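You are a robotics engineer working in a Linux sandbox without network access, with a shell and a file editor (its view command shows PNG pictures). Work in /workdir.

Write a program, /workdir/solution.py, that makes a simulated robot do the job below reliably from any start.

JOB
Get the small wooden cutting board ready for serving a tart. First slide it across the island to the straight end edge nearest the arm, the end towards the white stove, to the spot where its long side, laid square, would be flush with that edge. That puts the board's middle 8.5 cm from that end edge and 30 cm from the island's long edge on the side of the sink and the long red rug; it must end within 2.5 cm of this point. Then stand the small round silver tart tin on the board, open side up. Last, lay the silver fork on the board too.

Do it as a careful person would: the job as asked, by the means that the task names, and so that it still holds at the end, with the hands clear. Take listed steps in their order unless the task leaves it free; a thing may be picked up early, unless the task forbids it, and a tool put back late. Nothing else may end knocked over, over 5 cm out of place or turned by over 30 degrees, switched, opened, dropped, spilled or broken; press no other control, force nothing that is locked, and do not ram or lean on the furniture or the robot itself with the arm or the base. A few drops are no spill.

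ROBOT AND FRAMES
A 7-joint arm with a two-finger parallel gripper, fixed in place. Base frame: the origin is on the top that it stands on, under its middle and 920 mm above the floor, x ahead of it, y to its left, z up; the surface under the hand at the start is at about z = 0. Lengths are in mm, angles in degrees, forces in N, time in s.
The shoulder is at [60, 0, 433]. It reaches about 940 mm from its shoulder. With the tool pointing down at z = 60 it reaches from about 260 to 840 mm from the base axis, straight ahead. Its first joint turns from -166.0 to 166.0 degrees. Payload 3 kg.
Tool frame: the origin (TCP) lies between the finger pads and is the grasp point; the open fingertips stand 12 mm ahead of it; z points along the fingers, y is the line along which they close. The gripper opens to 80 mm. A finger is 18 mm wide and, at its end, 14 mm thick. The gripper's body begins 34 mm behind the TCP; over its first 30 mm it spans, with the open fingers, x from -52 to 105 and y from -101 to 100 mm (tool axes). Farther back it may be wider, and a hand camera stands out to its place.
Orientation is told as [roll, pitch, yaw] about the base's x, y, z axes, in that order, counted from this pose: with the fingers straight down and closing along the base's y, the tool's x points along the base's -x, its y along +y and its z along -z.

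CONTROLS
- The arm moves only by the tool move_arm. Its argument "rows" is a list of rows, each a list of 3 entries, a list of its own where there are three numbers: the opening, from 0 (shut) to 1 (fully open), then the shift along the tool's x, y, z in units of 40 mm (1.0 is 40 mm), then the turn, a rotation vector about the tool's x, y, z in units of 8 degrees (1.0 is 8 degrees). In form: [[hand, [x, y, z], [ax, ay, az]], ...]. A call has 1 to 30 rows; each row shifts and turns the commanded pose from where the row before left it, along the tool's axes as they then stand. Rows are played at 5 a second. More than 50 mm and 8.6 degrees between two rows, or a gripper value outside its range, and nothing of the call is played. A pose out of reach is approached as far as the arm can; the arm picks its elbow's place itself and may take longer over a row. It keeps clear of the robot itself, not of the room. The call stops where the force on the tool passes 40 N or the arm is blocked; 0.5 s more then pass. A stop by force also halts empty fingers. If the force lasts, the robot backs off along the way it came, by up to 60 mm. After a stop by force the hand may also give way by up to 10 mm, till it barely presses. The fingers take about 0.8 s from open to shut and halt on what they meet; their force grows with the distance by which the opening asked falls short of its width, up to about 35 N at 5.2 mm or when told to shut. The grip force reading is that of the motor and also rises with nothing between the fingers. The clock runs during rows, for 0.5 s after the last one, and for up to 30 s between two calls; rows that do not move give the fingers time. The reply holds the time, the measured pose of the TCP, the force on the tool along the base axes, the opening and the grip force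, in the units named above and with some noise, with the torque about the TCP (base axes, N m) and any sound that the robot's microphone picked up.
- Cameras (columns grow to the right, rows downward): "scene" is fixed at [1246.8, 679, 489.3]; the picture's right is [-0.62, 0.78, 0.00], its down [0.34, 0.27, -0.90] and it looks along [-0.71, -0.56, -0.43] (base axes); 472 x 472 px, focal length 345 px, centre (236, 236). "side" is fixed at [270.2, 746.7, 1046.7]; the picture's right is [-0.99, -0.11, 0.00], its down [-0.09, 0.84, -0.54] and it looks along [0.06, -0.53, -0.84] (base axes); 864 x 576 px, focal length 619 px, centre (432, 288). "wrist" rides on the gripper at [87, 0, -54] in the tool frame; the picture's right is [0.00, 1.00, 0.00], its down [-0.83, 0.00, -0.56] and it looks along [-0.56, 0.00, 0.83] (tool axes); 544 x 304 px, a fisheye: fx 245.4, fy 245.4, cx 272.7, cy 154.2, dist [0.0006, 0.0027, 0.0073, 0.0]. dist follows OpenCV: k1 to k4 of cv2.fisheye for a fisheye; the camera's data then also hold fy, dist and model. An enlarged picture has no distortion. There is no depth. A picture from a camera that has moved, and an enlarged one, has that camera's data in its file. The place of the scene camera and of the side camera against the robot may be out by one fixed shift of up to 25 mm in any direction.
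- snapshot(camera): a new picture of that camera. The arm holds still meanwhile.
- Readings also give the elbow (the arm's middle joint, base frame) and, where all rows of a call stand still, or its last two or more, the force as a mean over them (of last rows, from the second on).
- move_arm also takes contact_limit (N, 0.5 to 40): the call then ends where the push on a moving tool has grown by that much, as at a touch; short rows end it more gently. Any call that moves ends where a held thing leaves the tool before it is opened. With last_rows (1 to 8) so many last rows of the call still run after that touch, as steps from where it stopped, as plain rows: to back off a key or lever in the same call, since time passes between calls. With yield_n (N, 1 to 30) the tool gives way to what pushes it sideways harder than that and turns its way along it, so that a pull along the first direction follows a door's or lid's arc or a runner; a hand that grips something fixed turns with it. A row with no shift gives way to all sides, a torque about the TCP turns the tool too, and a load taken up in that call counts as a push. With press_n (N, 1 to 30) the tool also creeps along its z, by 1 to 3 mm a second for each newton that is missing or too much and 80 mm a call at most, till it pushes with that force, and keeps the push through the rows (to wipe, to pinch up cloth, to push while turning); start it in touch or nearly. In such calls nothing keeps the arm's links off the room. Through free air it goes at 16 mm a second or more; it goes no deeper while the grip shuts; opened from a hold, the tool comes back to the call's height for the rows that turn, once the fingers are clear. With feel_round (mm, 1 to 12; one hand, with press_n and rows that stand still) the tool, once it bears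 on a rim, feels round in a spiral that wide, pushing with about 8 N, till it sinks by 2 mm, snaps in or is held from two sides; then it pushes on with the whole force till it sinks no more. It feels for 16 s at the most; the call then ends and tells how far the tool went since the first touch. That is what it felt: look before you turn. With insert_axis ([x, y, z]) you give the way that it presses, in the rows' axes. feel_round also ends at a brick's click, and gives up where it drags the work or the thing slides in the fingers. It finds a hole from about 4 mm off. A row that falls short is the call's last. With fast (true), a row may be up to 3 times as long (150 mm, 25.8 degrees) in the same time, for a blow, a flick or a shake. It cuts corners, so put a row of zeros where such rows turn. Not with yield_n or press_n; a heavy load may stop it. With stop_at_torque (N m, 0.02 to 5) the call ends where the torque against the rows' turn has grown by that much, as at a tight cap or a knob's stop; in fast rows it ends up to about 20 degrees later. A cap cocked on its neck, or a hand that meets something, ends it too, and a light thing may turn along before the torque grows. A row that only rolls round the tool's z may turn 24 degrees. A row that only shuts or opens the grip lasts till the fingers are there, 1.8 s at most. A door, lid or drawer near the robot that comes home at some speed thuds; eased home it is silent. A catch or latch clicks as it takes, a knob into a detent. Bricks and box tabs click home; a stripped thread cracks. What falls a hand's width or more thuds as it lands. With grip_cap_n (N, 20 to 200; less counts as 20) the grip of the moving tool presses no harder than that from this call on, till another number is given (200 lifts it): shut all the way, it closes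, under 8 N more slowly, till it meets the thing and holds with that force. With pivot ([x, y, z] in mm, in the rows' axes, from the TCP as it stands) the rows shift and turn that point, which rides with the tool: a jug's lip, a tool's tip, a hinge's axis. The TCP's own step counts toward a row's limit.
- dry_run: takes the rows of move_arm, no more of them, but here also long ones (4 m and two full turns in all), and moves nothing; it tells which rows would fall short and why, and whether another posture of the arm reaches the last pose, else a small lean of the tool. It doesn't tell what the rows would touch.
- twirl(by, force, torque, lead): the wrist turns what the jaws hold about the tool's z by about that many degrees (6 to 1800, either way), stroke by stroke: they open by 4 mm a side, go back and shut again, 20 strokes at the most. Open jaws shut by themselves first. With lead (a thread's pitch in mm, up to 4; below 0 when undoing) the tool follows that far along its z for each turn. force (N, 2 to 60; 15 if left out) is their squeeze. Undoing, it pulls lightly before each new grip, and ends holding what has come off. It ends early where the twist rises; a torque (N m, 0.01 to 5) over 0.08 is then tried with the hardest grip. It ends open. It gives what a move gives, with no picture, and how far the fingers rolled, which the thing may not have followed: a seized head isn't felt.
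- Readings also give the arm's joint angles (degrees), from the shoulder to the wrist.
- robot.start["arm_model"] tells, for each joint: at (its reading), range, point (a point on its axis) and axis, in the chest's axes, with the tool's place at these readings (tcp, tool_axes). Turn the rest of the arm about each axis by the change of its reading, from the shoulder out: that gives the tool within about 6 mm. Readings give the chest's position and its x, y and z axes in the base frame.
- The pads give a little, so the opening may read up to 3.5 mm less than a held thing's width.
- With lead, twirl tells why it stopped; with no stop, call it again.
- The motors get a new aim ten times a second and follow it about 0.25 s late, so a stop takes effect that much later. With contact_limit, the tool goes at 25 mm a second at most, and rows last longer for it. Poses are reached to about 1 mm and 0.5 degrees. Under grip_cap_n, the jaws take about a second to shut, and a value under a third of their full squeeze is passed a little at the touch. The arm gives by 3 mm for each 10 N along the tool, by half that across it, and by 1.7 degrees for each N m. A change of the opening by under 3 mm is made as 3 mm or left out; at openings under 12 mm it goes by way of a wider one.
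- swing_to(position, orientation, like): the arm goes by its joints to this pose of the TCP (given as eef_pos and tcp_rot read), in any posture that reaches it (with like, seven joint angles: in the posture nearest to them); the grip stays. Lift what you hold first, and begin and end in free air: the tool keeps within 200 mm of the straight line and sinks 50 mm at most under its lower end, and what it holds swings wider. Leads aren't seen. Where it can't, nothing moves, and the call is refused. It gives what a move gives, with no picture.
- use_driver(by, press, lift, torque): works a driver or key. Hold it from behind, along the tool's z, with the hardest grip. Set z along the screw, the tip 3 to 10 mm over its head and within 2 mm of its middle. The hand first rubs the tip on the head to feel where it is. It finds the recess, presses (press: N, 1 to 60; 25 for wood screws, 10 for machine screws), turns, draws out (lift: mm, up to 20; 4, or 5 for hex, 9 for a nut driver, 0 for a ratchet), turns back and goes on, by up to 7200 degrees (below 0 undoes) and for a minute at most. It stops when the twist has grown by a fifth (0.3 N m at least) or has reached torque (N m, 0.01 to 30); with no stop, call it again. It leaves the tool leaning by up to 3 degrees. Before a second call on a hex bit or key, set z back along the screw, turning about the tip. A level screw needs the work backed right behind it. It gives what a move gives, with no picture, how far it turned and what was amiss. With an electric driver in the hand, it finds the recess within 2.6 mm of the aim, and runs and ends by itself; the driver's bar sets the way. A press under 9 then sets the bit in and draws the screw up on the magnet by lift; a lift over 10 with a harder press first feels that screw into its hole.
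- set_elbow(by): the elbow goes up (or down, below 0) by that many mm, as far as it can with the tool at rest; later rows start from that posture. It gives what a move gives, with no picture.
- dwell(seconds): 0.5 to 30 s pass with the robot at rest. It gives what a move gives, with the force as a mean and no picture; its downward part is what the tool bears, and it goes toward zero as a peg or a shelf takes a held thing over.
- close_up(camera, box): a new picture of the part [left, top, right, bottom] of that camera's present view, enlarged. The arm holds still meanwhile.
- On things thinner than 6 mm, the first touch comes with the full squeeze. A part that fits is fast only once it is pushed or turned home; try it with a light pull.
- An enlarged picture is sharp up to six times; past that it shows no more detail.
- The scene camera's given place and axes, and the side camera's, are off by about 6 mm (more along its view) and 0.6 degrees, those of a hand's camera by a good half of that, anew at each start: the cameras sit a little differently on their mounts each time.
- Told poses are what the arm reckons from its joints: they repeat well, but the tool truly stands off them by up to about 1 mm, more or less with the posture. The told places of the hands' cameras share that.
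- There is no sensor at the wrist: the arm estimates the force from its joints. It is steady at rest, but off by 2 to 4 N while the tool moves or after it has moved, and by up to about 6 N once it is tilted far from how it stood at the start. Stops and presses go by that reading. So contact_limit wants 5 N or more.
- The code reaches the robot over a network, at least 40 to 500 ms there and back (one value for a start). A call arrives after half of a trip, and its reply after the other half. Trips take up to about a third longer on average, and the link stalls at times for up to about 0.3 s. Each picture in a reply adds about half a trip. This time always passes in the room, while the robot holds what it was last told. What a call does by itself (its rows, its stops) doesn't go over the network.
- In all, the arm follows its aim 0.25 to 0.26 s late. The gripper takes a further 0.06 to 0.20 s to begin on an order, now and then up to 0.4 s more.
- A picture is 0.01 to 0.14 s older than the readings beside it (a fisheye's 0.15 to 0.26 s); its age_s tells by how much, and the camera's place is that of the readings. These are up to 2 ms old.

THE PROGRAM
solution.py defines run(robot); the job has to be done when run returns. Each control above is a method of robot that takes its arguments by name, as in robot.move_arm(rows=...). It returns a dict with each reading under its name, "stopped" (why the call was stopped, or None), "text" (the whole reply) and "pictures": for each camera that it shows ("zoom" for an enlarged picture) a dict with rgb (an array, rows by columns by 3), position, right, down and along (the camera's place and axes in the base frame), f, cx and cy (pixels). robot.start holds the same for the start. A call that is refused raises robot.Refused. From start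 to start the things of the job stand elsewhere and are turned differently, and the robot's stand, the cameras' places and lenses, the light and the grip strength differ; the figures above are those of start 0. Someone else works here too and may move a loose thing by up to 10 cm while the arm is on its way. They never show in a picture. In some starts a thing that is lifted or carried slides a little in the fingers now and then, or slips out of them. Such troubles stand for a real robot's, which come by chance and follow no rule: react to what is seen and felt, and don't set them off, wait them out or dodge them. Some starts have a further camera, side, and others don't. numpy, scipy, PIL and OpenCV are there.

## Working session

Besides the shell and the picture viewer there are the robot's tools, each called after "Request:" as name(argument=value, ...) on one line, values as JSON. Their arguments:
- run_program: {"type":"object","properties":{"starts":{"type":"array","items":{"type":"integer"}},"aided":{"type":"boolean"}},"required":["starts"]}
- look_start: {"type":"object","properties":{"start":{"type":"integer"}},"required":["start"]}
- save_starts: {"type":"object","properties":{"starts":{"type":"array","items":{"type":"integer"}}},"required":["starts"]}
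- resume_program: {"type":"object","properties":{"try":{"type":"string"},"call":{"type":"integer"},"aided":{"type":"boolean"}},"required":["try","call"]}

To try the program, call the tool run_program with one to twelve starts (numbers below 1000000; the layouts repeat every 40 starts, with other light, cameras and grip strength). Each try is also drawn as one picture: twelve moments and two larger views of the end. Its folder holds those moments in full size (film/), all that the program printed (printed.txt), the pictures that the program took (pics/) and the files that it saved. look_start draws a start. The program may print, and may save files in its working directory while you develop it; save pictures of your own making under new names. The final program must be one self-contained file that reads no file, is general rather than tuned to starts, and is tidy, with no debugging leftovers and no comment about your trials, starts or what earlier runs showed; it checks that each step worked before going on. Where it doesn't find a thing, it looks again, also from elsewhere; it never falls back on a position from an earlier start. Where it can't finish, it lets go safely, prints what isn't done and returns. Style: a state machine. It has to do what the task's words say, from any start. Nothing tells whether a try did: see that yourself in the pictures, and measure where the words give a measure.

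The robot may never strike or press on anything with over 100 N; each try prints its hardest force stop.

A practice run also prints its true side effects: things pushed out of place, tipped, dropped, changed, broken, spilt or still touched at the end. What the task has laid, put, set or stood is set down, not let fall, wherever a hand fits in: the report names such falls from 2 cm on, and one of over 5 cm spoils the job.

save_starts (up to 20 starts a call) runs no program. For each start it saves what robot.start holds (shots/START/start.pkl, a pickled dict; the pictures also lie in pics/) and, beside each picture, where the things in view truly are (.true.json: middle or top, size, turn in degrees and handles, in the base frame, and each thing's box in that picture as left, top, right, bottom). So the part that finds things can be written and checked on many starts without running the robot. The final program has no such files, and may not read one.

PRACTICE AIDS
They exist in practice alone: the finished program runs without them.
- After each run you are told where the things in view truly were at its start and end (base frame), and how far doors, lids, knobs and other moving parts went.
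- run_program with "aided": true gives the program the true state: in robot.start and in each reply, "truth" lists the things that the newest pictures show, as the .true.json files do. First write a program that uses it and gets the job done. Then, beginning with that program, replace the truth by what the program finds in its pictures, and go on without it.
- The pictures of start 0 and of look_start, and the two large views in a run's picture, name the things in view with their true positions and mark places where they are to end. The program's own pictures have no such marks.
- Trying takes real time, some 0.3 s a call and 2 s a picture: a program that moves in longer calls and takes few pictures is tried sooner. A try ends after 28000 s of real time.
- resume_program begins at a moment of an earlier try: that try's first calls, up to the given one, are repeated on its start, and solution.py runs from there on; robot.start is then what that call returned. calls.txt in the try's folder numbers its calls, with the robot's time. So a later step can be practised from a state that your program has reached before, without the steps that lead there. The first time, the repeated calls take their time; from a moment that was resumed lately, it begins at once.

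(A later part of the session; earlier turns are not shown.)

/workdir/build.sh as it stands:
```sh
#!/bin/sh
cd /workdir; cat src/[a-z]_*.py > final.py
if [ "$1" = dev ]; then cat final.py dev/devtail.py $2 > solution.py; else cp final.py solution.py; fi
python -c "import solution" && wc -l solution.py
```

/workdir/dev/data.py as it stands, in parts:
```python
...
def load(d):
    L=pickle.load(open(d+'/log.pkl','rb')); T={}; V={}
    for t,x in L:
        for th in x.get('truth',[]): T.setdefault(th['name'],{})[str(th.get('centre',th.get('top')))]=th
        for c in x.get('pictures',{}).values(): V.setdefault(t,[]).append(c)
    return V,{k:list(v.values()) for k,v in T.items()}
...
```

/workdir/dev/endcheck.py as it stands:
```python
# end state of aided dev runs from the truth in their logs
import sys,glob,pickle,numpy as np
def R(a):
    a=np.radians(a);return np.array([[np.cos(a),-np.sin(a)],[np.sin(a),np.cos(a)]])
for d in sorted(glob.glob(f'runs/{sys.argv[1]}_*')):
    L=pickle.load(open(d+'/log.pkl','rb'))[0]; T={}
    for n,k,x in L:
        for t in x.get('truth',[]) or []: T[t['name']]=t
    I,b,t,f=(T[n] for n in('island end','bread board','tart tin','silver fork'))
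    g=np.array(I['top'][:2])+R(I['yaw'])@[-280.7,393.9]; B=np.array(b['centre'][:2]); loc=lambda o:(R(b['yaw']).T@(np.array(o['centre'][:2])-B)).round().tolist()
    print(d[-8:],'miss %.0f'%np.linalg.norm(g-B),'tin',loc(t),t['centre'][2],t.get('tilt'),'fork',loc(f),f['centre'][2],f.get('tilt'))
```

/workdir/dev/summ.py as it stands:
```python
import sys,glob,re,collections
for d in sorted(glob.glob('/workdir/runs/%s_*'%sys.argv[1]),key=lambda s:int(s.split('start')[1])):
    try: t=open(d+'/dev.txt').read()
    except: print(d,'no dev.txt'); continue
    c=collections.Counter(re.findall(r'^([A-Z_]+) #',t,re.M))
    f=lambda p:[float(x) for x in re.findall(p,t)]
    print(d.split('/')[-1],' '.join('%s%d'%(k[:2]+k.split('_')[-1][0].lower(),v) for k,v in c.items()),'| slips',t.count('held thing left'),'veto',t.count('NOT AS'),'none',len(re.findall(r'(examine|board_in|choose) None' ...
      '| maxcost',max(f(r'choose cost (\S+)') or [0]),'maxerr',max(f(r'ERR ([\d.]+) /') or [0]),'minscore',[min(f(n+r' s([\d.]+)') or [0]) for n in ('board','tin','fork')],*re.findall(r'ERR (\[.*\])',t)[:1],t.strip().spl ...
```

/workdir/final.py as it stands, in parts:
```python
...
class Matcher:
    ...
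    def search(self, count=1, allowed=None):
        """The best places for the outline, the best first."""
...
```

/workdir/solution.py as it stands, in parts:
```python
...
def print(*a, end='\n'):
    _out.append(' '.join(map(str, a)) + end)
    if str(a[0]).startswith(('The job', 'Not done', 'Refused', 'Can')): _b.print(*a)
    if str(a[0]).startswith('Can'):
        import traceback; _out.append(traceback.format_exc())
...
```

```bash
cd /workdir && python dev/summ.py 038; python dev/endcheck.py 038; cut -c1-200 runs/038_start246/dev.txt | grep -v 'swing ->' | head -120
```

```text
038_start239 SUs1 FIb5 SLb2 FIt6 PIu3 CAc2 SEd2 | slips 0 veto 0 none 0 dry 0 movefail 0 otherstops 0 | maxcost 11.1 maxerr 3.2 minscore [0.78, 0.85, 0.68] [-0.4  1.7  0. ] The job is done. end t=178 calls 107
038_start240 SUs1 FIb5 SLb2 FIt6 PIu3 CAc2 SEd2 | slips 0 veto 1 none 0 dry 0 movefail 0 otherstops 0 | maxcost 2.0 maxerr 2.8 minscore [0.76, 0.8, 0.8] [ 0.8 -0.1  0. ] The job is done. end t=190 calls 102
038_start241 SUs1 FIb6 SLb3 FIt6 PIu3 CAc2 SEd2 | slips 0 veto 2 none 0 dry 0 movefail 0 otherstops 2 | maxcost 1.8 maxerr 5.3 minscore [0.77, 0.9, 0.67] [0.5 2.  0. ] The job is done. end t=200 calls 112
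038_start242 SUs1 FIb4 SLb1 FIt6 PIu3 CAc2 SEd2 | slips 0 veto 1 none 0 dry 0 movefail 0 otherstops 0 | maxcost 1.6 maxerr 3.4 minscore [0.78, 0.82, 0.81] [-0.7  1.1  0. ] The job is done. end t=162 calls 93
038_start243 SUs1 FIb5 SLb2 FIt5 PIu2 CAc2 SEd2 | slips 0 veto 0 none 0 dry 0 movefail 0 otherstops 0 | maxcost 5.6 maxerr 3.1 minscore [0.64, 0.87, 0.79] [0.3 1.8 0. ] The job is done. end t=204 calls 97
038_start244 SUs1 FIb4 SLb1 FIt5 PIu2 CAc2 SEd2 | slips 0 veto 0 none 0 dry 0 movefail 0 otherstops 0 | maxcost 3.7 maxerr 3.3 minscore [0.77, 0.86, 0.56] [-1.3  1.   0. ] The job is done. end t=151 calls 85
038_start245 SUs1 FIb6 SLb2 FIt7 PIu3 CAc3 SEd2 | slips 2 veto 0 none 0 dry 0 movefail -1 otherstops 0 | maxcost 3.3 maxerr 3.8 minscore [0.71, 0.82, 0.73] [-1.2  3.2  0. ] The job is done. end t=201 calls 111
038_start246 SUs1 FIb8 SLb2 FIt13 PIu7 CAc5 SEd2 | slips 3 veto 1 none 0 dry 0 movefail 0 otherstops 1 | maxcost 6.3 maxerr 3.0 minscore [0.75, 0.82, 0.72] [0.7 1.6 0. ] The job is done. end t=302 calls 165
038_start247 SUs1 FIb6 SLb2 FIt5 PIu2 CAc2 SEd2 | slips 0 veto 1 none 0 dry 0 movefail 0 otherstops 1 | maxcost 1.7 maxerr 2.2 minscore [0.57, 0.89, 0.81] [0.1 0.6 0. ] The job is done. end t=173 calls 95
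038_start248 SUs1 FIb4 SLb1 FIt5 PIu2 CAc2 SEd2 | slips 0 veto 0 none 0 dry 0 movefail 0 otherstops 0 | maxcost 1.9 maxerr 2.7 minscore [0.77, 0.86, 0.84] [-0.7  3.1  0. ] The job is done. end t=179 calls 85
038_start249 SUs1 FIb6 SLb2 FIt8 PIu4 CAc3 SEd2 | slips 1 veto 1 none 0 dry 0 movefail 0 otherstops 0 | maxcost 4.8 maxerr 2.9 minscore [0.77, 0.86, 0.78] [-1.2  1.5  0. ] The job is done. end t=231 calls 119
038_start250 SUs1 FIb4 SLb1 FIt6 PIu3 CAc2 SEd2 | slips 0 veto 1 none 0 dry 0 movefail 0 otherstops 0 | maxcost 1.9 maxerr 3.8 minscore [0.8, 0.86, 0.8] [-2.3  1.7  0. ] The job is done. end t=161 calls 90
start239 miss 5 tin [-41.0, 21.0] 34.0 0 fork [-10.0, -53.0] 27.0 0
start240 miss 3 tin [-44.0, 16.0] 34.0 0 fork [-1.0, -52.0] 27.0 0
start241 miss 4 tin [-47.0, 15.0] 34.0 0 fork [1.0, -54.0] 27.0 0
start242 miss 2 tin [-42.0, 14.0] 34.0 0 fork [-1.0, -52.0] 27.0 0
start243 miss 4 tin [-41.0, 15.0] 34.0 0 fork [12.0, -50.0] 27.0 0
start244 miss 5 tin [-42.0, 18.0] 34.0 0 fork [1.0, -52.0] 27.0 0
start245 miss 2 tin [-51.0, 19.0] 34.0 0 fork [8.0, -52.0] 27.0 0
start246 miss 2 tin [-45.0, 20.0] 34.0 0 fork [-2.0, -62.0] 27.0 0
start247 miss 1 tin [-46.0, 15.0] 34.0 0 fork [3.0, -52.0] 27.0 0
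start248 miss 4 tin [-41.0, 16.0] 34.0 0 fork [2.0, -62.0] 27.0 0
start249 miss 7 tin [-50.0, 18.0] 34.0 0 fork [1.0, -52.0] 27.0 0
start250 miss 1 tin [-43.0, 15.0] 34.0 0 fork [-1.0, -52.0] 27.0 0
SURVEY #0 t=0
   board_in bread board s0.80 at [-139, -286, 0] yaw 0 ERR 1.4 / -0.0 (tilt 0)
   mount [ 4.2  3.1  3.2  0.  -0.1 -0.1] wood 0.21 goal [436. 535.   0.] -45.1 ERR [0.7 1.6 0. ]
FIND_BOARD #14 t=24
   board_in bread board s0.81 at [-140, -287, 0] yaw 0 ERR 0.9 / 0.0 (tilt 0)
SLIDE_BOARD #17 t=33
   choose cost -0.6 (best -0.6) att [  0.   0. -37.] strain 0.0 [  0. -25.  34.]
      #20 move_arm stopped: stopped in row 15: the force on the tool passed its limit at 40 N (the readings are from after the stop); the  | z 34.5 F [0.8, 0.2, 1.4] gap 80.0 []
   feel 0.5 q [82, 39, 0, 144, -4, -2, 41]
   NOT AS EXPECTED; go on False
FIND_BOARD #22 t=43
   board_in bread board s0.81 at [-137, -231, 0] yaw 1 ERR 0.9 / -0.1 (tilt 0)
SLIDE_BOARD #24 t=45
   choose cost -0.6 (best -0.6) att [  0.   0. -32.] strain 0.0 [ -0. -25.  34.]
   feel 0.5 q [76, 40, 0, 136, -4, 3, 35]
FIND_BOARD #32 t=62
   board_in bread board s0.78 at [-3, -2, 0] yaw 0 ERR 0.6 / 0.0 (tilt 0)
FIND_THING #34 t=64
   examine tart tin s0.82 at [738, -133, 0] yaw 0 ERR 0.2 / 0.0 (tilt 0) 0
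PICK_UP #47 t=87
   choose cost 0.4 (best 0.4) att [ 18. -13. -37.] strain 0.0 gripcost 0.0
   feel 1.3 q [-7, 78, -4, 56, 36, 38, 10]
   grip 0 gap 4.4 force 24.6
CARRY #52 t=98
   via [[591.0, -220.0], [294.0, -60.0]]
   choose cost 0.1 (best 0.1) att [ 18. -16. -41.] strain 0.0 [-45.  18.  22.]
SET_DOWN #56 t=109
   feel 9.1 q [41, 54, 17, 104, 36, 11, -1]
   grip 22 gap 22.2 force 0.0
FIND_BOARD #62 t=117
   board_in bread board s0.77 at [-2, -2, 0] yaw 1 ERR 0.6 / 0.4 (tilt 0)
FIND_THING #64 t=120
   examine tart tin s0.84 at [-48, 17, 22] yaw 0 ERR 0.4 / 0.0 (tilt 0) 0
FIND_THING #67 t=123
   examine silver fork s0.85 at [747, -247, 0] yaw 166 ERR 1.4 / -0.3 (tilt 0) 0
PICK_UP #71 t=132
   choose cost 0.8 (best 0.8) att [ -4.  -4. -45.] strain 0.0 gripcost 0.2
   feel 0.8 q [0, 80, -23, 57, 27, 44, 37]
   grip 0 gap 10.4 force 25.0
CARRY #76 t=143
   via [[533.0, -260.0], [303.0, -60.0]]
   choose cost 2.7 (best 2.7) att [ 5. -1. 78.] strain 0.0 [ -0. -62.  22.]
      #78 move_arm stopped: stopped in row 3: the held thing left the tool; the commanded pose is now the measured one | z 47.8 F [0.0, 1.1, -1.4] gap 0.0 []
   MOVE FAILED [ 796. -181.   48.] [378. 501.  67.] [2.1, 74.0, -23.4, 63.0, 26.2, 44.3, 36.2]
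   grip 30 gap 30.0 force 0.1
FIND_BOARD #80 t=148
   board_in bread board s0.76 at [-2, -2, 0] yaw 1 ERR 0.8 / 0.5 (tilt 0)
FIND_THING #82 t=154
   examine tart tin s0.84 at [-48, 17, 22] yaw 0 ERR 0.3 / 0.0 (tilt 0) 0
FIND_THING #85 t=156
   examine silver fork s0.86 at [758, -240, 0] yaw 172 ERR 1.5 / 0.0 (tilt 0) 0
PICK_UP #89 t=165
   choose cost 1.4 (best 1.4) att [ -6.  -8. -39.] strain 0.0 gripcost 1.0
   feel 0.2 q [1, 81, -24, 56, 24, 40, 33]
   grip 0 gap 6.5 force 25.4
CARRY #94 t=176
   via [[540.0, -260.0], [308.0, -60.0]]
   choose cost 2.6 (best 2.6) att [10. -2. 78.] strain 0.0 [ -0. -62.  22.]
      #96 move_arm stopped: stopped in row 22: the held thing left the tool; the commanded pose is now the measured one | z 66.5 F [0.9, -0.6, -0.6] gap 0.0 []
   MOVE FAILED [627.  60.  66.] [379. 501.  67.] [12.4, 43.2, -4.0, 122.9, 12.6, 4.2, -4.7]
   grip 30 gap 30.0 force 0.0
FIND_BOARD #98 t=184
   board_in bread board s0.77 at [-3, -2, 0] yaw 1 ERR 0.3 / 0.5 (tilt 0)
FIND_THING #100 t=189
   examine tart tin s0.84 at [-48, 17, 22] yaw 0 ERR 0.4 / 0.0 (tilt 0) 0
FIND_THING #103 t=191
   examine silver fork s0.72 at [490, -195, 0] yaw -137 ERR 1.2 / -0.3 (tilt 8) 0
PICK_UP #106 t=197
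   choose cost 0.1 (best 0.1) att [ 0.  0. -7.] strain 0.0 gripcost 0.0
   feel 8.7 q [12, 53, -7, 106, 15, 22, -3]
   grip 30 gap 29.7 force 0.1
FIND_THING #113 t=210
   examine silver fork s0.78 at [488, -194, 0] yaw -136 ERR 3.0 / 0.8 (tilt 8) 35
PICK_UP #116 t=213
   choose cost 1.9 (best 1.9) att [  0.   0. 174.] strain 0.0 gripcost 0.0
   feel 8.2 q [-11, 55, 14, 105, -30, 24, -154]
   grip 30 gap 30.1 force 0.1
FIND_THING #123 t=228
   examine silver fork s0.72 at [492, -196, 0] yaw -138 ERR 1.5 / -1.1 (tilt 8) -35
PICK_UP #127 t=236
   choose cost 6.3 (best 6.3) att [ 0.  0. -7.] strain 0.0 gripcost 6.2
   feel 8.5 q [11, 56, -6, 100, 13, 25, -1]
   grip 0 gap 13.4 force 24.9
CARRY #133 t=248
   via [[364.0, -100.0], [207.0, -60.0]]
   choose cost 2.0 (best 2.0) att [ 0.  0. 76.] strain 0.0 [ -0. -62.  22.]
      #135 move_arm stopped: stopped in row 29: the held thing left the tool; the commanded pose is now the measured one | z 66.8 F [0.9, -0.3, -0.8] gap 0.0 []
   MOVE FAILED [498. 387.  67.] [360. 519.  66.] [25.3, 45.9, 14.1, 113.3, -25.7, 23.8, -58.1]
   grip 30 gap 30.0 force 0.0
FIND_BOARD #137 t=258
   board_in bread board s0.76 at [-3, -2, 0] yaw 1 ERR 0.4 / 0.5 (tilt 0)
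FIND_THING #139 t=261
   examine tart tin s0.84 at [-49, 17, 22] yaw 0 ERR 0.5 / 0.0 (tilt 0) 0
FIND_THING #142 t=264
   examine silver fork s0.83 at [224, -73, 0] yaw -22 ERR 0.9 / -0.1 (tilt 0) 0
PICK_UP #145 t=267
   choose cost 0.9 (best 0.9) att [ 0.  0. 78.] strain 0.0 gripcost 0.0
   feel 0.5 q [20, 54, 12, 108, -29, 21, -58]
   grip 0 gap 10.4 force 24.7
CARRY #150 t=280
   via [[146.0, -60.0], [114.0, -60.0]]
   choose cost 0.7 (best 0.7) att [ 0.  0. 78.] strain 0.0 [ -0. -62.  22.]
SET_DOWN #152 t=284
   feel 0.6 q [38, 53, 18, 108, -35, 25, -54]
   grip 30 gap 30.1 force 0.1
FIND_BOARD #157 t=292
   board_in bread board s0.75 at [-2, -2, 0] yaw 1 ERR 0.5 / 0.5 (tilt 0)
FIND_THING #159 t=296
   examine tart tin s0.83 at [-48, 18, 22] yaw 0 ERR 0.4 / 0.0 (tilt 0) 0
FIND_THING #162 t=299
   examine silver fork s0.86 at [-5, -63, 22] yaw 1 ERR 1.2 / 0.7 (tilt 0) 0
The job is done.
end t=302 calls 165
```

```bash
cd /workdir && grep -B3 -A3 'board s0.5' runs/037_start224/dev.txt runs/038_start247/dev.txt | cut -c1-190; grep -B3 -A3 'fork s0.5' runs/038_start244/dev.txt | cut -c1-190; ./build.sh; cp final.py dev/final_run038.py; awk 'length>120' solution.py; python -m pyflakes solution.py 2>&1 | head; grep -n -i -E 'open\(|pickle|truth|debug|trial|start [0-9]|print\(' solution.py; cat dev/check020.py
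```

```text
runs/037_start224/dev.txt-   feel 0.3 q [78, 47, 3, 117, -7, 16, 42]
runs/037_start224/dev.txt-   NOT AS EXPECTED; go on False
runs/037_start224/dev.txt-FIND_BOARD #22 t=42
runs/037_start224/dev.txt:   board_in bread board s0.58 at [-58, -143, 0] yaw 1 ERR 0.6 / -0.3 (tilt 0)
runs/037_start224/dev.txt-FIND_BOARD #24 t=44
runs/037_start224/dev.txt-   board_in bread board s0.83 at [-58, -143, 0] yaw 1 ERR 0.8 / -0.3 (tilt 0)
runs/037_start224/dev.txt-SLIDE_BOARD #26 t=47
--
runs/038_start247/dev.txt-   feel -0.2 q [75, 44, 2, 125, -7, 11, 39]
runs/038_start247/dev.txt-   NOT AS EXPECTED; go on False
runs/038_start247/dev.txt-FIND_BOARD #22 t=42
runs/038_start247/dev.txt:   board_in bread board s0.57 at [-85, -225, 0] yaw -1 ERR 0.7 / 0.1 (tilt 0)
runs/038_start247/dev.txt-FIND_BOARD #24 t=44
runs/038_start247/dev.txt-   board_in bread board s0.80 at [-85, -226, 0] yaw -1 ERR 1.3 / 0.2 (tilt 0)
runs/038_start247/dev.txt-SLIDE_BOARD #26 t=47
FIND_THING #56 t=101
   examine tart tin s0.86 at [-46, 18, 22] yaw 0 ERR 1.9 / 0.0 (tilt 0) 0
FIND_THING #59 t=103
   examine silver fork s0.56 at [798, -241, 0] yaw 87 ERR 3.2 / -0.8 (tilt 0) 0
PICK_UP #63 t=111
   choose cost 3.7 (best 3.7) att [ 8. -6. 53.] strain 0.1 gripcost 1.0
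   feel 0.5 q [-12, 78, 1, 55, 11, 41, -62]
1229 solution.py
        """The fork lies too far out for a grip at its balance: press the shut fingers on it and draw it over bare top."""
python3.13: No module named pyflakes
484:    trials = [np.polyfit(along[i], found[i], degree)
486:    near = max((np.abs(np.polyval(trial, along) - found) < 3 for trial in trials), key=np.sum)
909:                print("Refused:", refusal)
912:                print("Can't go on:", repr(error))
914:        print("Not done: " + "; ".join(self.steps_left()) + "." if self.steps_left() else "The job is done.")
import numpy as np
D={ # board, yaw, top, topyaw, tin, fork, forkyaw
20:((361,539),-44,(283,57),-45,(344,579,34),(334,490,27),-45),
21:((400,636),-48,(318,163),-45,(390,686,34),(365,598,27),133),
22:((434,607),-45,(354,127),-45,(416,653,34),(388,565,27),-45),
23:((360,608),-41,(283,127),-45,(395,604,34),(334,557,27),-41),
24:((298,540),-45,(212,57),-45,(298,565,34),(253,494,27),-46),
25:((396,570),-45,(318,92),-45,(375,610,34),(359,532,27),134),
26:((432,610),-44,(354,127),-45,(410,658,34),(399,570,27),136),
27:((362,609),-44,(283,127),-45,(341,651,34),(315,567,27),-43),
28:((467,570),-44,(389,92),-45,(500,580,34),(422,528,27),-46),
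29:((584,172),-91,(190,-110),-90,(599,217,34),(533,159,27),-91)}
def R(a):
    a=np.radians(a);return np.array([[np.cos(a),-np.sin(a)],[np.sin(a),np.cos(a)]])
for s,(b,y,t,ty,tin,f,fy) in D.items():
    g=np.array(t)+R(ty)@[-280.7,393.9]
    print(s,'board miss %.1f'%np.linalg.norm(g-b),'askew',y-ty,'tin in board',np.round(R(y).T@(np.array(tin[:2])-b)),'fork',np.round(R(y).T@(np.array(f[:2])-b)),(fy-y+90)%180-90)
```

```bash
cd /workdir && python - <<'E'
p='src/g_job.py'; s=open(p).read()
s=s.replace('''"""The fork lies too far out for a grip at its balance: press the shut fingers on it and draw it over bare top."""''','''"""The fork lies too far out for a grip at its balance: draw it over bare top with the shut fingers."""''')
open(p,'w').write(s)
p='src/d_island.py'; s=open(p).read()
s=s.replace("    trials = [np.polyfit(along[i], found[i], degree)\n              for i in","    fits = [np.polyfit(along[i], found[i], degree)\n            for i in").replace("np.polyval(trial, along) - found) < 3 for trial in trials)","np.polyval(fit, along) - found) < 3 for fit in fits)")
open(p,'w').write(s)
E
./build.sh; cp final.py dev/final_run039.py; awk 'length>120' solution.py; grep -n 'trial' solution.py; sed -n 476,490p solution.py; python - <<'E'
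import ast,re
s=open('/workdir/solution.py').read(); t=ast.parse(s)
names=set()
for n in ast.walk(t):
    if isinstance(n,(ast.FunctionDef,ast.ClassDef)): names.add(n.name)
    if isinstance(n,(ast.Import,ast.ImportFrom)): names|={a.asname or a.name for a in n.names}
for n in t.body:
    if isinstance(n,ast.Assign):
        names|={x.id for tg in n.targets for x in ast.walk(tg) if isinstance(x,ast.Name)}
print('used once only:',[n for n in names if len(re.findall(r'\b'+n+r'\b',s))<2])
E
md5sum solution.py
```

```text
1229 solution.py

def fit_edge(along, across, fall, degree):
    """A polynomial through the steepest fall of each line of `fall`, and the share that lies on it."""
    strong = fall.max(axis=1) > 0.3 * np.percentile(fall.max(axis=1), 75)
    along, found = along[strong], across[fall.argmax(axis=1)][strong]
    if len(along) < 20:
        return None, 0.0
    picks = np.random.default_rng(0)
    fits = [np.polyfit(along[i], found[i], degree)
            for i in (picks.choice(len(along), degree + 1, replace=False) for _ in range(200))]
    near = max((np.abs(np.polyval(fit, along) - found) < 3 for fit in fits), key=np.sum)
    return np.polyfit(along[near], found[near], degree), near.sum() / len(fall)


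def guess_goal(views):
used once only: ['find_thing', 'slide_board', 'draw_nearer', 'pick_up', 'find_board', 'survey', 'set_down', 'carry', 'give_up']
e6e91f819c796b2dcfb8658b12cea8f6  solution.py
```

Request:
run_program(starts=[300,301,302,303,304,305,306,307,308,309])

```text
start 300: the program ran to its end; ended at 174 s after 83 calls; force stops 0; side effects: none; picture: runs/039_start300/film.png
truly, at the start (base frame, mm): bread board middle [85.0, 483.0, 11.0], turned -45.0 degrees; island end top [283.0, 57.0, 0.0], turned -45.0 degrees; tart tin middle [912.0, 46.0, 12.0], turned -4.0 degrees; silver fork middle [786.0, -70.0, 5.0], turned -94.0 degrees; dish cloth middle [363.0, 135.0, 1.0], its own corners [[198.0, 125.0, 1.0], [365.0, -27.0, 1.0], [521.0, 142.0, 1.0], [353.0, 294.0, 1.0]], 100% lying open; wooden spoon middle [566.0, 29.0, 4.0], turned 40.0 degrees; walnut middle [683.0, 30.0, 13.0], turned -52.0 degrees; walnut middle [485.0, -154.0, 13.0], turned -58.0 degrees; walnut middle [761.0, 80.0, 13.0], turned -46.0 degrees
truly, at the end (base frame, mm): bread board middle [364.0, 538.0, 11.0], turned -45.0 degrees; island end top [283.0, 57.0, 0.0], turned -45.0 degrees; tart tin middle [348.0, 580.0, 34.0], turned 53.0 degrees; silver fork middle [320.0, 494.0, 27.0], turned -46.0 degrees; dish cloth middle [363.0, 135.0, 1.0], its own corners [[198.0, 125.0, 1.0], [365.0, -27.0, 1.0], [521.0, 142.0, 1.0], [353.0, 294.0, 1.0]], 100% lying open
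The job is done.

start 301: the program ran to its end; ended at 177 s after 95 calls; force stops 1, the hardest at 40 N; side effects: none; picture: runs/039_start301/film.png
truly, at the start (base frame, mm): bread board middle [66.0, 318.0, 11.0], turned -45.0 degrees; island end top [318.0, 163.0, 0.0], turned -45.0 degrees; tart tin middle [920.0, 80.0, 12.0], turned 68.0 degrees; silver fork middle [672.0, -92.0, 5.0], turned -49.0 degrees; knob middle [113.0, -170.0, 275.0], turned -45.0 degrees; kitchen roll middle [113.0, -178.0, 125.0], turned -45.0 degrees
truly, at the end (base frame, mm): bread board middle [396.0, 639.0, 11.0], turned -46.0 degrees; island end top [318.0, 163.0, 0.0], turned -45.0 degrees; tart tin middle [435.0, 643.0, 34.0], turned 117.0 degrees; silver fork middle [358.0, 604.0, 27.0], turned 133.0 degrees; dish cloth middle [399.0, 241.0, 1.0], its own corners [[233.0, 231.0, 1.0], [401.0, 79.0, 1.0], [556.0, 248.0, 1.0], [388.0, 400.0, 1.0]], 100% lying open
truly, parts that move: second island drawer slides from 0 (shut) to 390 (open) mm: 0 at the start, 0 to 0 on the way, 0 at the end
The job is done.

start 302: the program ran to its end; ended at 174 s after 94 calls; force stops 1, the hardest at 40 N; side effects: none; picture: runs/039_start302/film.png
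truly, at the start (base frame, mm): bread board middle [127.0, 424.0, 11.0], turned -45.0 degrees; island end top [354.0, 127.0, 0.0], turned -45.0 degrees; tart tin middle [822.0, -13.0, 12.0], turned 108.0 degrees; silver fork middle [725.0, -104.0, 5.0], turned 128.0 degrees; wooden spoon middle [636.0, 99.0, 4.0], turned 40.0 degrees; walnut middle [556.0, -84.0, 13.0], turned -58.0 degrees; dish cloth middle [434.0, 206.0, 1.0], its own corners [[268.0, 196.0, 1.0], [436.0, 44.0, 1.0], [591.0, 212.0, 1.0], [423.0, 365.0, 1.0]], 100% lying open; walnut middle [754.0, 101.0, 13.0], turned -52.0 degrees; silver soup spoon middle [672.0, -177.0, 4.0], turned -40.0 degrees; walnut middle [831.0, 151.0, 13.0], turned -46.0 degrees; cake plate middle [504.0, -277.0, 17.0], turned -45.0 degrees; cake plate middle [504.0, -277.0, 10.0], turned -45.0 degrees
truly, at the end (base frame, mm): bread board middle [431.0, 603.0, 11.0], turned -45.0 degrees; island end top [354.0, 127.0, 0.0], turned -45.0 degrees; tart tin middle [416.0, 646.0, 34.0], turned 159.0 degrees; silver fork middle [383.0, 563.0, 27.0], turned -44.0 degrees; dish cloth middle [434.0, 206.0, 1.0], its own corners [[268.0, 196.0, 1.0], [436.0, 44.0, 1.0], [591.0, 212.0, 1.0], [423.0, 365.0, 1.0]], 100% lying open
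truly, parts that move: top island drawer slides from 0 (shut) to 390 (open) mm: 0 at the start, 0 to 0 on the way, 0 at the end; second island drawer slides from 0 (shut) to 390 (open) mm: 0 at the start, 0 to 0 on the way, 0 at the end; bowl drawer slides from 0 (shut) to 390 (open) mm: 0 at the start, 0 to 0 on the way, 0 at the end
The job is done.

start 303: the program ran to its end; ended at 171 s after 85 calls; force stops 0; side effects: none; picture: runs/039_start303/film.png
truly, at the start (base frame, mm): bread board middle [203.0, 636.0, 11.0], turned -45.0 degrees; island end top [283.0, 127.0, 0.0], turned -45.0 degrees; tart tin middle [906.0, 70.0, 12.0], turned -158.0 degrees; silver fork middle [792.0, -15.0, 5.0], turned 130.0 degrees; dish cloth middle [363.0, 206.0, 1.0], its own corners [[198.0, 196.0, 1.0], [365.0, 44.0, 1.0], [521.0, 212.0, 1.0], [353.0, 365.0, 1.0]], 100% lying open; wooden spoon middle [566.0, 99.0, 4.0], turned 40.0 degrees; walnut middle [683.0, 101.0, 13.0], turned -52.0 degrees
truly, at the end (base frame, mm): bread board middle [361.0, 610.0, 11.0], turned -45.0 degrees; island end top [283.0, 127.0, 0.0], turned -45.0 degrees; tart tin middle [339.0, 655.0, 34.0], turned -93.0 degrees; silver fork middle [315.0, 568.0, 27.0], turned -44.0 degrees; dish cloth middle [363.0, 206.0, 1.0], its own corners [[198.0, 196.0, 1.0], [365.0, 44.0, 1.0], [521.0, 212.0, 1.0], [353.0, 365.0, 1.0]], 100% lying open
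The job is done.

start 304: the program ran to its end; ended at 161 s after 86 calls; force stops 0; side effects: none; picture: runs/039_start304/film.png
truly, at the start (base frame, mm): bread board middle [156.0, 573.0, 11.0], turned -45.0 degrees; island end top [212.0, 57.0, 0.0], turned -45.0 degrees; tart tin middle [848.0, 15.0, 12.0], turned 110.0 degrees; silver fork middle [607.0, -217.0, 5.0], turned 144.0 degrees; dish cloth middle [293.0, 135.0, 1.0], its own corners [[127.0, 125.0, 1.0], [295.0, -27.0, 1.0], [450.0, 141.0, 1.0], [282.0, 294.0, 1.0]], 100% lying open
truly, at the end (base frame, mm): bread board middle [290.0, 537.0, 11.0], turned -45.0 degrees; island end top [212.0, 57.0, 0.0], turned -45.0 degrees; tart tin middle [272.0, 577.0, 34.0], turned -171.0 degrees; silver fork middle [254.0, 483.0, 27.0], turned -46.0 degrees; dish cloth middle [293.0, 135.0, 1.0], its own corners [[127.0, 125.0, 1.0], [295.0, -27.0, 1.0], [450.0, 141.0, 1.0], [282.0, 294.0, 1.0]], 100% lying open
truly, parts that move: top island drawer slides from 0 (shut) to 390 (open) mm: 0 at the start, 0 to 0 on the way, 0 at the end
The job is done.

start 305: the program ran to its end; ended at 163 s after 96 calls; force stops 2, the hardest at 40 N; side effects: none; picture: runs/039_start305/film.png
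truly, at the start (base frame, mm): bread board middle [145.0, 423.0, 11.0], turned -45.0 degrees; island end top [318.0, 92.0, 0.0], turned -45.0 degrees; tart tin middle [868.0, 56.0, 12.0], turned -161.0 degrees; silver fork middle [672.0, -162.0, 5.0], turned -49.0 degrees; walnut middle [521.0, -119.0, 13.0], turned -58.0 degrees; cake plate middle [469.0, -313.0, 17.0], turned -45.0 degrees; cake plate middle [469.0, -312.0, 10.0], turned -45.0 degrees; silver soup spoon middle [636.0, -212.0, 4.0], turned -40.0 degrees; wooden spoon middle [601.0, 64.0, 4.0], turned 40.0 degrees; soup bowl middle [320.0, -489.0, 31.0], turned -48.0 degrees; walnut middle [718.0, 65.0, 13.0], turned -52.0 degrees; knob middle [113.0, -240.0, 275.0], turned -45.0 degrees; kitchen roll middle [113.0, -240.0, 125.0], turned -45.0 degrees
truly, at the end (base frame, mm): bread board middle [398.0, 570.0, 11.0], turned -45.0 degrees; island end top [318.0, 92.0, 0.0], turned -45.0 degrees; tart tin middle [378.0, 611.0, 34.0], turned -89.0 degrees; silver fork middle [363.0, 531.0, 27.0], turned 134.0 degrees; dish cloth middle [399.0, 170.0, 1.0], its own corners [[233.0, 161.0, 1.0], [401.0, 8.0, 1.0], [556.0, 177.0, 1.0], [388.0, 330.0, 1.0]], 100% lying open
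truly, parts that move: top island drawer slides from 0 (shut) to 390 (open) mm: 0 at the start, 0 to 0 on the way, 0 at the end; second island drawer slides from 0 (shut) to 390 (open) mm: 0 at the start, 0 to 0 on the way, 0 at the end
The job is done.

start 306: the program ran to its end; ended at 186 s after 87 calls; force stops 0; side effects: none; picture: runs/039_start306/film.png
truly, at the start (base frame, mm): bread board middle [143.0, 559.0, 11.0], turned -45.0 degrees; island end top [354.0, 127.0, 0.0], turned -45.0 degrees; tart tin middle [922.0, 23.0, 12.0], turned -75.0 degrees; silver fork middle [707.0, -127.0, 5.0], turned -49.0 degrees; dish cloth middle [434.0, 206.0, 1.0], its own corners [[268.0, 196.0, 1.0], [436.0, 44.0, 1.0], [591.0, 212.0, 1.0], [423.0, 365.0, 1.0]], 100% lying open
truly, at the end (base frame, mm): bread board middle [425.0, 607.0, 11.0], turned -44.0 degrees; island end top [354.0, 127.0, 0.0], turned -45.0 degrees; tart tin middle [403.0, 656.0, 34.0], turned -6.0 degrees; silver fork middle [394.0, 565.0, 27.0], turned 137.0 degrees; dish cloth middle [434.0, 206.0, 1.0], its own corners [[268.0, 196.0, 1.0], [436.0, 44.0, 1.0], [591.0, 212.0, 1.0], [423.0, 365.0, 1.0]], 100% lying open
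truly, parts that move: second island drawer slides from 0 (shut) to 390 (open) mm: 0 at the start, 0 to 0 on the way, 0 at the end
The job is done.

start 307: the program ran to its end; ended at 142 s after 82 calls; force stops 0; side effects: none; picture: runs/039_start307/film.png
truly, at the start (base frame, mm): bread board middle [111.0, 490.0, 11.0], turned -45.0 degrees; island end top [283.0, 127.0, 0.0], turned -45.0 degrees; tart tin middle [793.0, 57.0, 12.0], turned 131.0 degrees; silver fork middle [658.0, -99.0, 5.0], turned 136.0 degrees; wooden spoon middle [566.0, 99.0, 4.0], turned 40.0 degrees; dish cloth middle [363.0, 206.0, 1.0], its own corners [[198.0, 196.0, 1.0], [365.0, 44.0, 1.0], [521.0, 212.0, 1.0], [353.0, 365.0, 1.0]], 100% lying open; walnut middle [683.0, 101.0, 13.0], turned -52.0 degrees; walnut middle [761.0, 151.0, 13.0], turned -46.0 degrees; walnut middle [485.0, -84.0, 13.0], turned -58.0 degrees
truly, at the end (base frame, mm): bread board middle [363.0, 608.0, 11.0], turned -45.0 degrees; island end top [283.0, 127.0, 0.0], turned -45.0 degrees; tart tin middle [348.0, 653.0, 34.0], turned -177.0 degrees; silver fork middle [318.0, 564.0, 27.0], turned -44.0 degrees; dish cloth middle [363.0, 206.0, 1.0], its own corners [[198.0, 196.0, 1.0], [365.0, 44.0, 1.0], [521.0, 212.0, 1.0], [353.0, 365.0, 1.0]], 100% lying open
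truly, parts that move: second island drawer slides from 0 (shut) to 390 (open) mm: 0 at the start, 0 to 0 on the way, 0 at the end
The job is done.

start 308: the program ran to its end; ended at 163 s after 93 calls; force stops 0; side effects: none; picture: runs/039_start308/film.png
truly, at the start (base frame, mm): bread board middle [115.0, 528.0, 11.0], turned -45.0 degrees; island end top [389.0, 92.0, 0.0], turned -45.0 degrees; tart tin middle [844.0, -101.0, 12.0], turned -116.0 degrees; silver fork middle [775.0, -175.0, 5.0], turned 133.0 degrees; cake plate middle [539.0, -313.0, 17.0], turned -45.0 degrees; cake plate middle [539.0, -313.0, 10.0], turned -45.0 degrees; walnut middle [591.0, -119.0, 13.0], turned -58.0 degrees; knob middle [184.0, -240.0, 275.0], turned -45.0 degrees; silver soup spoon middle [707.0, -212.0, 4.0], turned -40.0 degrees; kitchen roll middle [184.0, -240.0, 125.0], turned -45.0 degrees; soup bowl middle [390.0, -490.0, 31.0], turned -48.0 degrees; kitchen roll stand middle [184.0, -240.0, 138.0], turned -45.0 degrees; wooden spoon middle [672.0, 64.0, 4.0], turned 40.0 degrees
truly, at the end (base frame, mm): bread board middle [468.0, 571.0, 11.0], turned -45.0 degrees; island end top [389.0, 92.0, 0.0], turned -45.0 degrees; tart tin middle [443.0, 615.0, 34.0], turned -58.0 degrees; silver fork middle [440.0, 525.0, 27.0], turned -45.0 degrees; dish cloth middle [469.0, 170.0, 1.0], its own corners [[304.0, 161.0, 1.0], [472.0, 8.0, 1.0], [627.0, 177.0, 1.0], [459.0, 329.0, 1.0]], 100% lying open
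truly, parts that move: top island drawer slides from 0 (shut) to 390 (open) mm: 0 at the start, 0 to 0 on the way, 0 at the end; second island drawer slides from 0 (shut) to 390 (open) mm: 0 at the start, 0 to 0 on the way, 0 at the end; bowl drawer slides from 0 (shut) to 390 (open) mm: 0 at the start, 0 to 0 on the way, 0 at the end
The job is done.

start 309: the program ran to its end; ended at 187 s after 104 calls; force stops 1, the hardest at 86 N; side effects: none; picture: runs/039_start309/film.png
truly, at the start (base frame, mm): bread board middle [263.0, 365.0, 11.0], turned -90.0 degrees; island end top [190.0, -110.0, 0.0], turned -90.0 degrees; tart tin middle [574.0, -601.0, 12.0], turned 12.0 degrees; silver fork middle [361.0, -577.0, 5.0], turned -164.0 degrees; wooden spoon middle [370.0, -330.0, 4.0], turned -5.0 degrees; dish cloth middle [302.0, -112.0, 1.0], its own corners [[178.0, -1.0, 1.0], [189.0, -228.0, 1.0], [418.0, -218.0, 1.0], [407.0, 8.0, 1.0]], 100% lying open; walnut middle [454.0, -412.0, 13.0], turned -97.0 degrees; walnut middle [544.0, -432.0, 13.0], turned -91.0 degrees
truly, at the end (base frame, mm): bread board middle [582.0, 177.0, 11.0], turned -85.0 degrees; island end top [190.0, -110.0, 0.0], turned -90.0 degrees; tart tin middle [592.0, 222.0, 34.0], turned 82.0 degrees; silver fork middle [521.0, 157.0, 27.0], turned -85.0 degrees; dish cloth middle [302.0, -112.0, 1.0], its own corners [[178.0, -1.0, 1.0], [189.0, -228.0, 1.0], [418.0, -218.0, 1.0], [407.0, 8.0, 1.0]], 100% lying open
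truly, parts that move: top island drawer slides from 0 (shut) to 390 (open) mm: 0 at the start, 0 to 0 on the way, 0 at the end; second island drawer slides from 0 (shut) to 390 (open) mm: 0 at the start, 0 to 0 on the way, 0 at the end; bowl drawer slides from 0 (shut) to 390 (open) mm: 0 at the start, 0 to 0 on the way, 0 at the end
The job is done.
```

```bash
cd /workdir; cut -c1-260 runs/039_start309/calls.txt | head -60; for s in 301 302 305; do echo $s; grep -n -i 'stop' runs/039_start$s/calls.txt | cut -c1-250; done
```

```text
1 1.4 s move_arm
2 4.6 s move_arm
3 4.7 s snapshot
4 7.8 s move_arm
5 7.9 s snapshot
6 10.9 s move_arm
7 11.0 s snapshot
8 14.1 s move_arm
9 15.9 s swing_to
10 16.0 s snapshot
11 21.6 s move_arm
12 21.7 s snapshot
13 23.9 s move_arm
14 24.0 s snapshot
15 30.8 s move_arm
16 31.1 s snapshot
17 31.7 s dry_run
18 35.1 s move_arm
19 38.7 s move_arm
20 38.8 s snapshot
21 40.1 s move_arm
22 41.6 s move_arm
23 43.0 s move_arm
24 46.3 s move_arm
25 46.4 s snapshot
26 46.8 s dry_run
27 50.2 s move_arm
28 53.9 s move_arm
29 54.0 s snapshot
30 55.3 s move_arm
31 60.3 s move_arm
32 61.7 s move_arm
33 62.9 s move_arm
34 65.3 s move_arm
35 65.5 s snapshot
36 65.9 s dry_run
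37 68.5 s move_arm
38 72.3 s move_arm
39 72.4 s snapshot
40 73.7 s move_arm
41 74.7 s move_arm
42 76.1 s move_arm
43 77.3 s move_arm
44 79.7 s move_arm
45 79.8 s snapshot
46 82.5 s move_arm
47 82.6 s snapshot
48 85.7 s move_arm
49 85.8 s snapshot
50 88.4 s move_arm
51 88.5 s snapshot
52 91.2 s move_arm
53 91.3 s snapshot
54 94.0 s move_arm
55 94.0 s snapshot
56 100.7 s move_arm
57 100.7 s snapshot
58 101.0 s close_up
59 102.3 s dry_run
60 105.7 s move_arm
301
302
305
```

View /workdir/runs/039_start309/film.png

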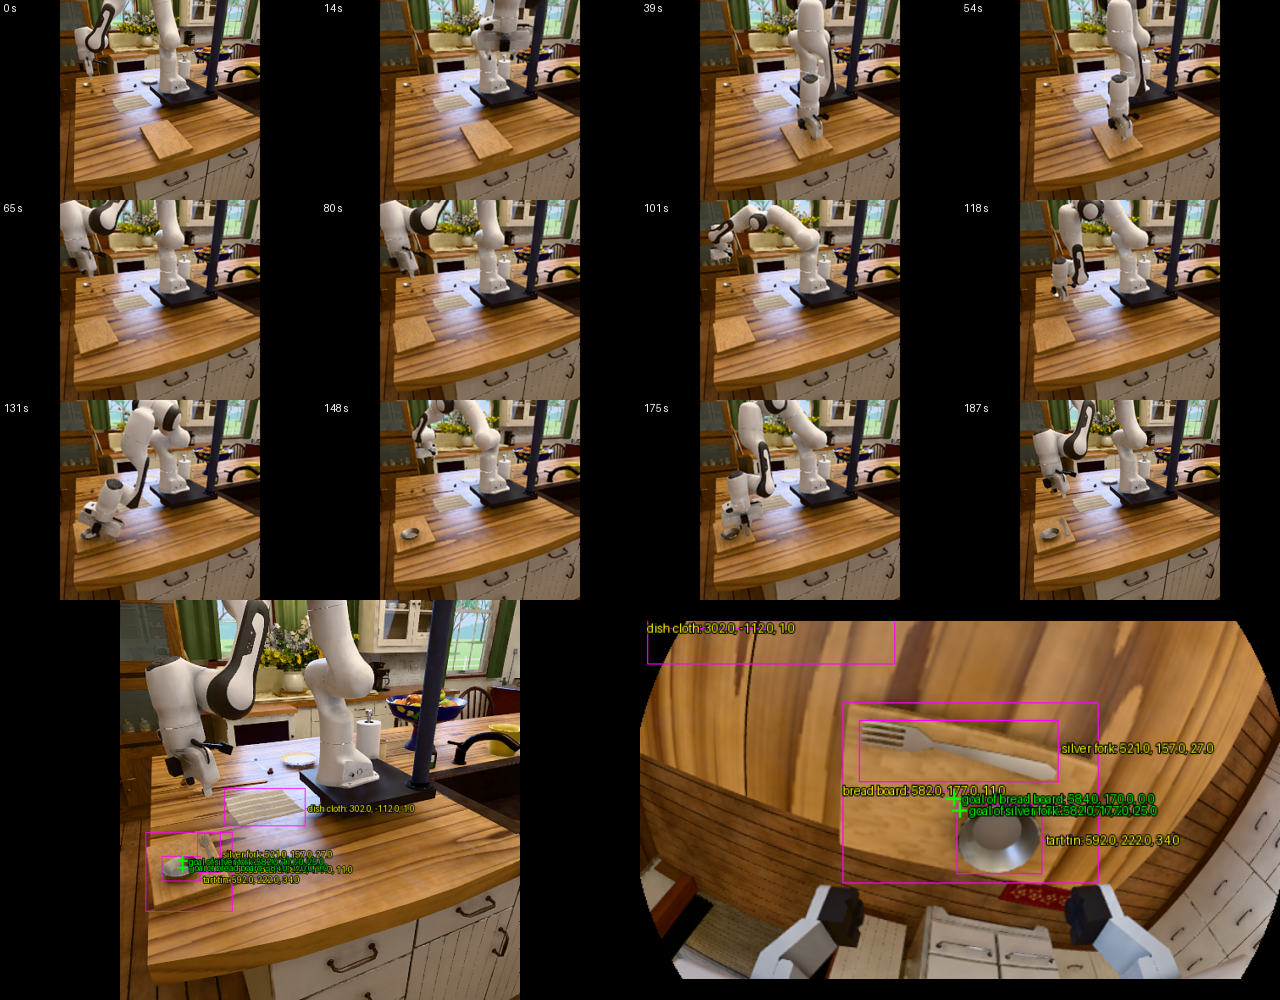

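```bash
cd /workdir && ./build.sh dev && ls dev/*.py && cat > dev/stops.py <<'E'
import pickle,glob,re,sys,numpy as np,collections
rows=[];N=collections.Counter()
for d in sorted(glob.glob('runs/0*_start*')):
    try: L=pickle.load(open(d+'/log.pkl','rb'))[0]
    except Exception: continue
    if int(d[5:8])<int(sys.argv[1]): continue
    for i,(n,k,x) in enumerate(L):
        if n!='move_arm': continue
        mv=np.abs([r[1] for r in k['rows']]).sum()>0
        kind=('press-move' if mv else 'press-still') if 'press_n' in k else 'feel' if 'contact_limit' in k else 'plain'
        if kind=='feel': kind+=' open' if k['rows'][0][0]>0.9 else ' shut' if k['rows'][0][0]==0 else ' part'
        N[kind]+=1
        m=re.search(r'row (\d+): the force on the tool passed its limit at (\d+)',str(x.get('stopped')))
        if m: rows.append((kind,int(m[2]),int(m[1]),len(k['rows']),d[5:],i,k.get('press_n'),np.round(x['eef_pos']).tolist(),x['wrist_force']))
print(N); print(collections.Counter(r[0] for r in rows))
for r in sorted(rows):
    if r[1]>41: print(*r)
E
python dev/stops.py 12
```

```text
1301 solution.py
dev/an26.py
dev/cal224.py
dev/cal224b.py
dev/cal224c.py
dev/caleval.py
dev/calset.py
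dev/check020.py
dev/data.py
dev/devtail.py
dev/drag.py
dev/droop.py
dev/endcheck.py
dev/env.py
dev/env2.py
dev/exp_fork.py
dev/final_run021.py
dev/final_run028.py
dev/final_run035.py
dev/final_run038.py
dev/final_run039.py
dev/flip.py
dev/fork70.py
dev/inject.py
dev/inject2.py
dev/lean30.py
dev/leantest.py
dev/lib0.py
dev/lookalike.py
dev/mont.py
dev/moves.py
dev/new037.py
dev/old036.py
dev/reach.py
dev/rect0.py
dev/replay.py
dev/scores.py
dev/sizes.py
dev/stops.py
dev/stops2.py
dev/strokes.py
dev/strokes2.py
dev/summ.py
dev/t_cal.py
dev/t_det.py
dev/t_h.py
dev/t_low.py
dev/t_mos.py
dev/t_r2.py
dev/t_tilt.py
dev/t_tilt2.py
dev/t_tilt3.py
dev/t_tilt4.py
dev/t_v.py
dev/t_wood.py
dev/tab.py
dev/tab2.py
dev/takes.py
dev/tones.py
dev/trace.py
dev/v0.py
Counter({'plain': 10546, 'feel open': 820, 'press-move': 787, 'press-still': 723, 'feel part': 528, 'feel shut': 490})
Counter({'press-move': 60, 'plain': 44, 'press-still': 37, 'feel open': 30, 'feel part': 5, 'feel shut': 2})
feel open 44 17 18 038_start247 20 None [166.0, 510.0, 34.0] [-0.6, -1.1, 4.1]
plain 42 6 9 026_start38 363 None [640.0, 170.0, 34.0] [0.4, 1.0, 1.0]
plain 42 7 9 026_start35 256 None [536.0, 67.0, 34.0] [-0.6, -0.9, -1.1]
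plain 44 3 3 027_start35 59 None [531.0, 75.0, 34.0] [-1.9, -1.3, 6.2]
plain 44 3 3 027_start35 494 None [569.0, 65.0, 34.0] [0.1, -0.3, -0.2]
plain 50 3 3 027_start35 205 None [566.0, 70.0, 34.0] [-1.0, 0.9, 2.0]
plain 52 3 3 027_start64 282 None [274.0, 524.0, 35.0] [1.5, 0.9, -0.8]
plain 53 2 3 027_start35 349 None [568.0, 78.0, 34.0] [-4.3, 0.0, 11.9]
plain 56 7 9 026_start35 277 None [561.0, 69.0, 35.0] [2.4, -0.5, 1.9]
press-move 42 2 3 026_start70 119 12 [434.0, 535.0, 35.0] [-0.4, -1.3, 1.4]
press-move 42 2 3 027_start70 212 12 [438.0, 538.0, 34.0] [-1.7, -1.1, 1.1]
press-move 42 2 8 026_start35 146 12 [560.0, 68.0, 34.0] [0.1, 0.7, 0.1]
press-move 42 2 25 030_start203 21 12.0 [140.0, 347.0, 34.0] [0.8, 0.7, 0.7]
press-move 42 3 8 026_start64 58 12 [266.0, 503.0, 34.0] [1.2, -0.5, -0.8]
press-move 43 2 3 027_start35 535 12 [537.0, 66.0, 34.0] [-1.3, -0.1, 1.4]
press-move 43 2 8 026_start64 291 12 [251.0, 501.0, 34.0] [1.1, 0.5, -0.2]
press-move 49 2 2 026_start35 51 12 [546.0, 70.0, 36.0] [-0.3, -0.2, 2.0]
press-move 52 2 3 027_start64 81 6 [276.0, 518.0, 34.0] [0.5, -0.6, 0.6]
press-move 55 2 3 026_start64 216 12 [279.0, 515.0, 38.0] [-0.4, -1.6, -0.4]
press-move 58 2 18 036_start217 21 12.0 [186.0, 376.0, 35.0] [1.9, -1.3, 1.9]
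press-move 60 2 2 025_start64 31 12.0 [258.0, 527.0, 35.0] [1.0, -0.9, -0.3]
press-move 60 6 8 026_start35 293 12 [561.0, 76.0, 35.0] [-0.4, -2.6, -1.1]
press-move 64 2 2 026_start35 242 12 [559.0, 65.0, 36.0] [0.3, -2.6, 2.9]
press-move 67 2 2 026_start35 177 12 [535.0, 74.0, 36.0] [1.0, 0.5, 1.6]
press-move 70 2 3 027_start35 433 12 [564.0, 68.0, 34.0] [-0.4, -1.1, -0.5]
press-still 42 3 3 026_start35 50 12 [537.0, 73.0, 35.0] [-1.3, -0.5, 0.3]
press-still 43 3 3 027_start64 510 12 [261.0, 496.0, 34.0] [0.4, 0.1, -1.6]
press-still 44 3 3 026_start64 279 12 [255.0, 499.0, 38.0] [0.5, -1.0, 0.9]
press-still 45 2 3 038_start241 22 12.0 [92.0, 556.0, 34.0] [0.5, -1.7, 0.4]
press-still 45 3 3 027_start70 378 12 [436.0, 536.0, 34.0] [-0.4, -0.3, 0.1]
press-still 47 2 3 026_start64 129 12 [258.0, 497.0, 36.0] [2.6, 0.6, 0.1]
press-still 47 2 3 027_start70 523 12 [440.0, 527.0, 34.0] [-0.8, -1.5, 1.0]
press-still 60 3 3 027_start64 51 12 [278.0, 513.0, 34.0] [0.9, 0.5, -0.2]
press-still 64 3 3 026_start35 266 12 [562.0, 65.0, 34.0] [-0.2, -0.3, 1.4]
```

Request:
run_program(starts=[309], aided=true)

```text
start 309: the program ran to its end; ended at 186 s after 105 calls; force stops 0; side effects: none; picture: runs/040_start309/film.png
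truly, at the start (base frame, mm): bread board middle [263.0, 365.0, 11.0], turned -90.0 degrees; island end top [190.0, -110.0, 0.0], turned -90.0 degrees; tart tin middle [574.0, -601.0, 12.0], turned 12.0 degrees; silver fork middle [361.0, -577.0, 5.0], turned -164.0 degrees; wooden spoon middle [370.0, -330.0, 4.0], turned -5.0 degrees; dish cloth middle [302.0, -112.0, 1.0], its own corners [[178.0, -1.0, 1.0], [189.0, -228.0, 1.0], [418.0, -218.0, 1.0], [407.0, 8.0, 1.0]], 100% lying open; walnut middle [454.0, -412.0, 13.0], turned -97.0 degrees; walnut middle [544.0, -432.0, 13.0], turned -91.0 degrees
truly, at the end (base frame, mm): bread board middle [591.0, 175.0, 11.0], turned -86.0 degrees; island end top [190.0, -110.0, 0.0], turned -90.0 degrees; tart tin middle [598.0, 220.0, 34.0], turned 82.0 degrees; silver fork middle [527.0, 155.0, 27.0], turned -86.0 degrees; dish cloth middle [302.0, -112.0, 1.0], its own corners [[178.0, -1.0, 1.0], [189.0, -228.0, 1.0], [418.0, -218.0, 1.0], [407.0, 8.0, 1.0]], 100% lying open
truly, parts that move: top island drawer slides from 0 (shut) to 390 (open) mm: 0 at the start, 0 to 0 on the way, 0 at the end; second island drawer slides from 0 (shut) to 390 (open) mm: 0 at the start, 0 to 0 on the way, 0 at the end; bowl drawer slides from 0 (shut) to 390 (open) mm: 0 at the start, 0 to 0 on the way, 0 at the end
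The job is done.
```

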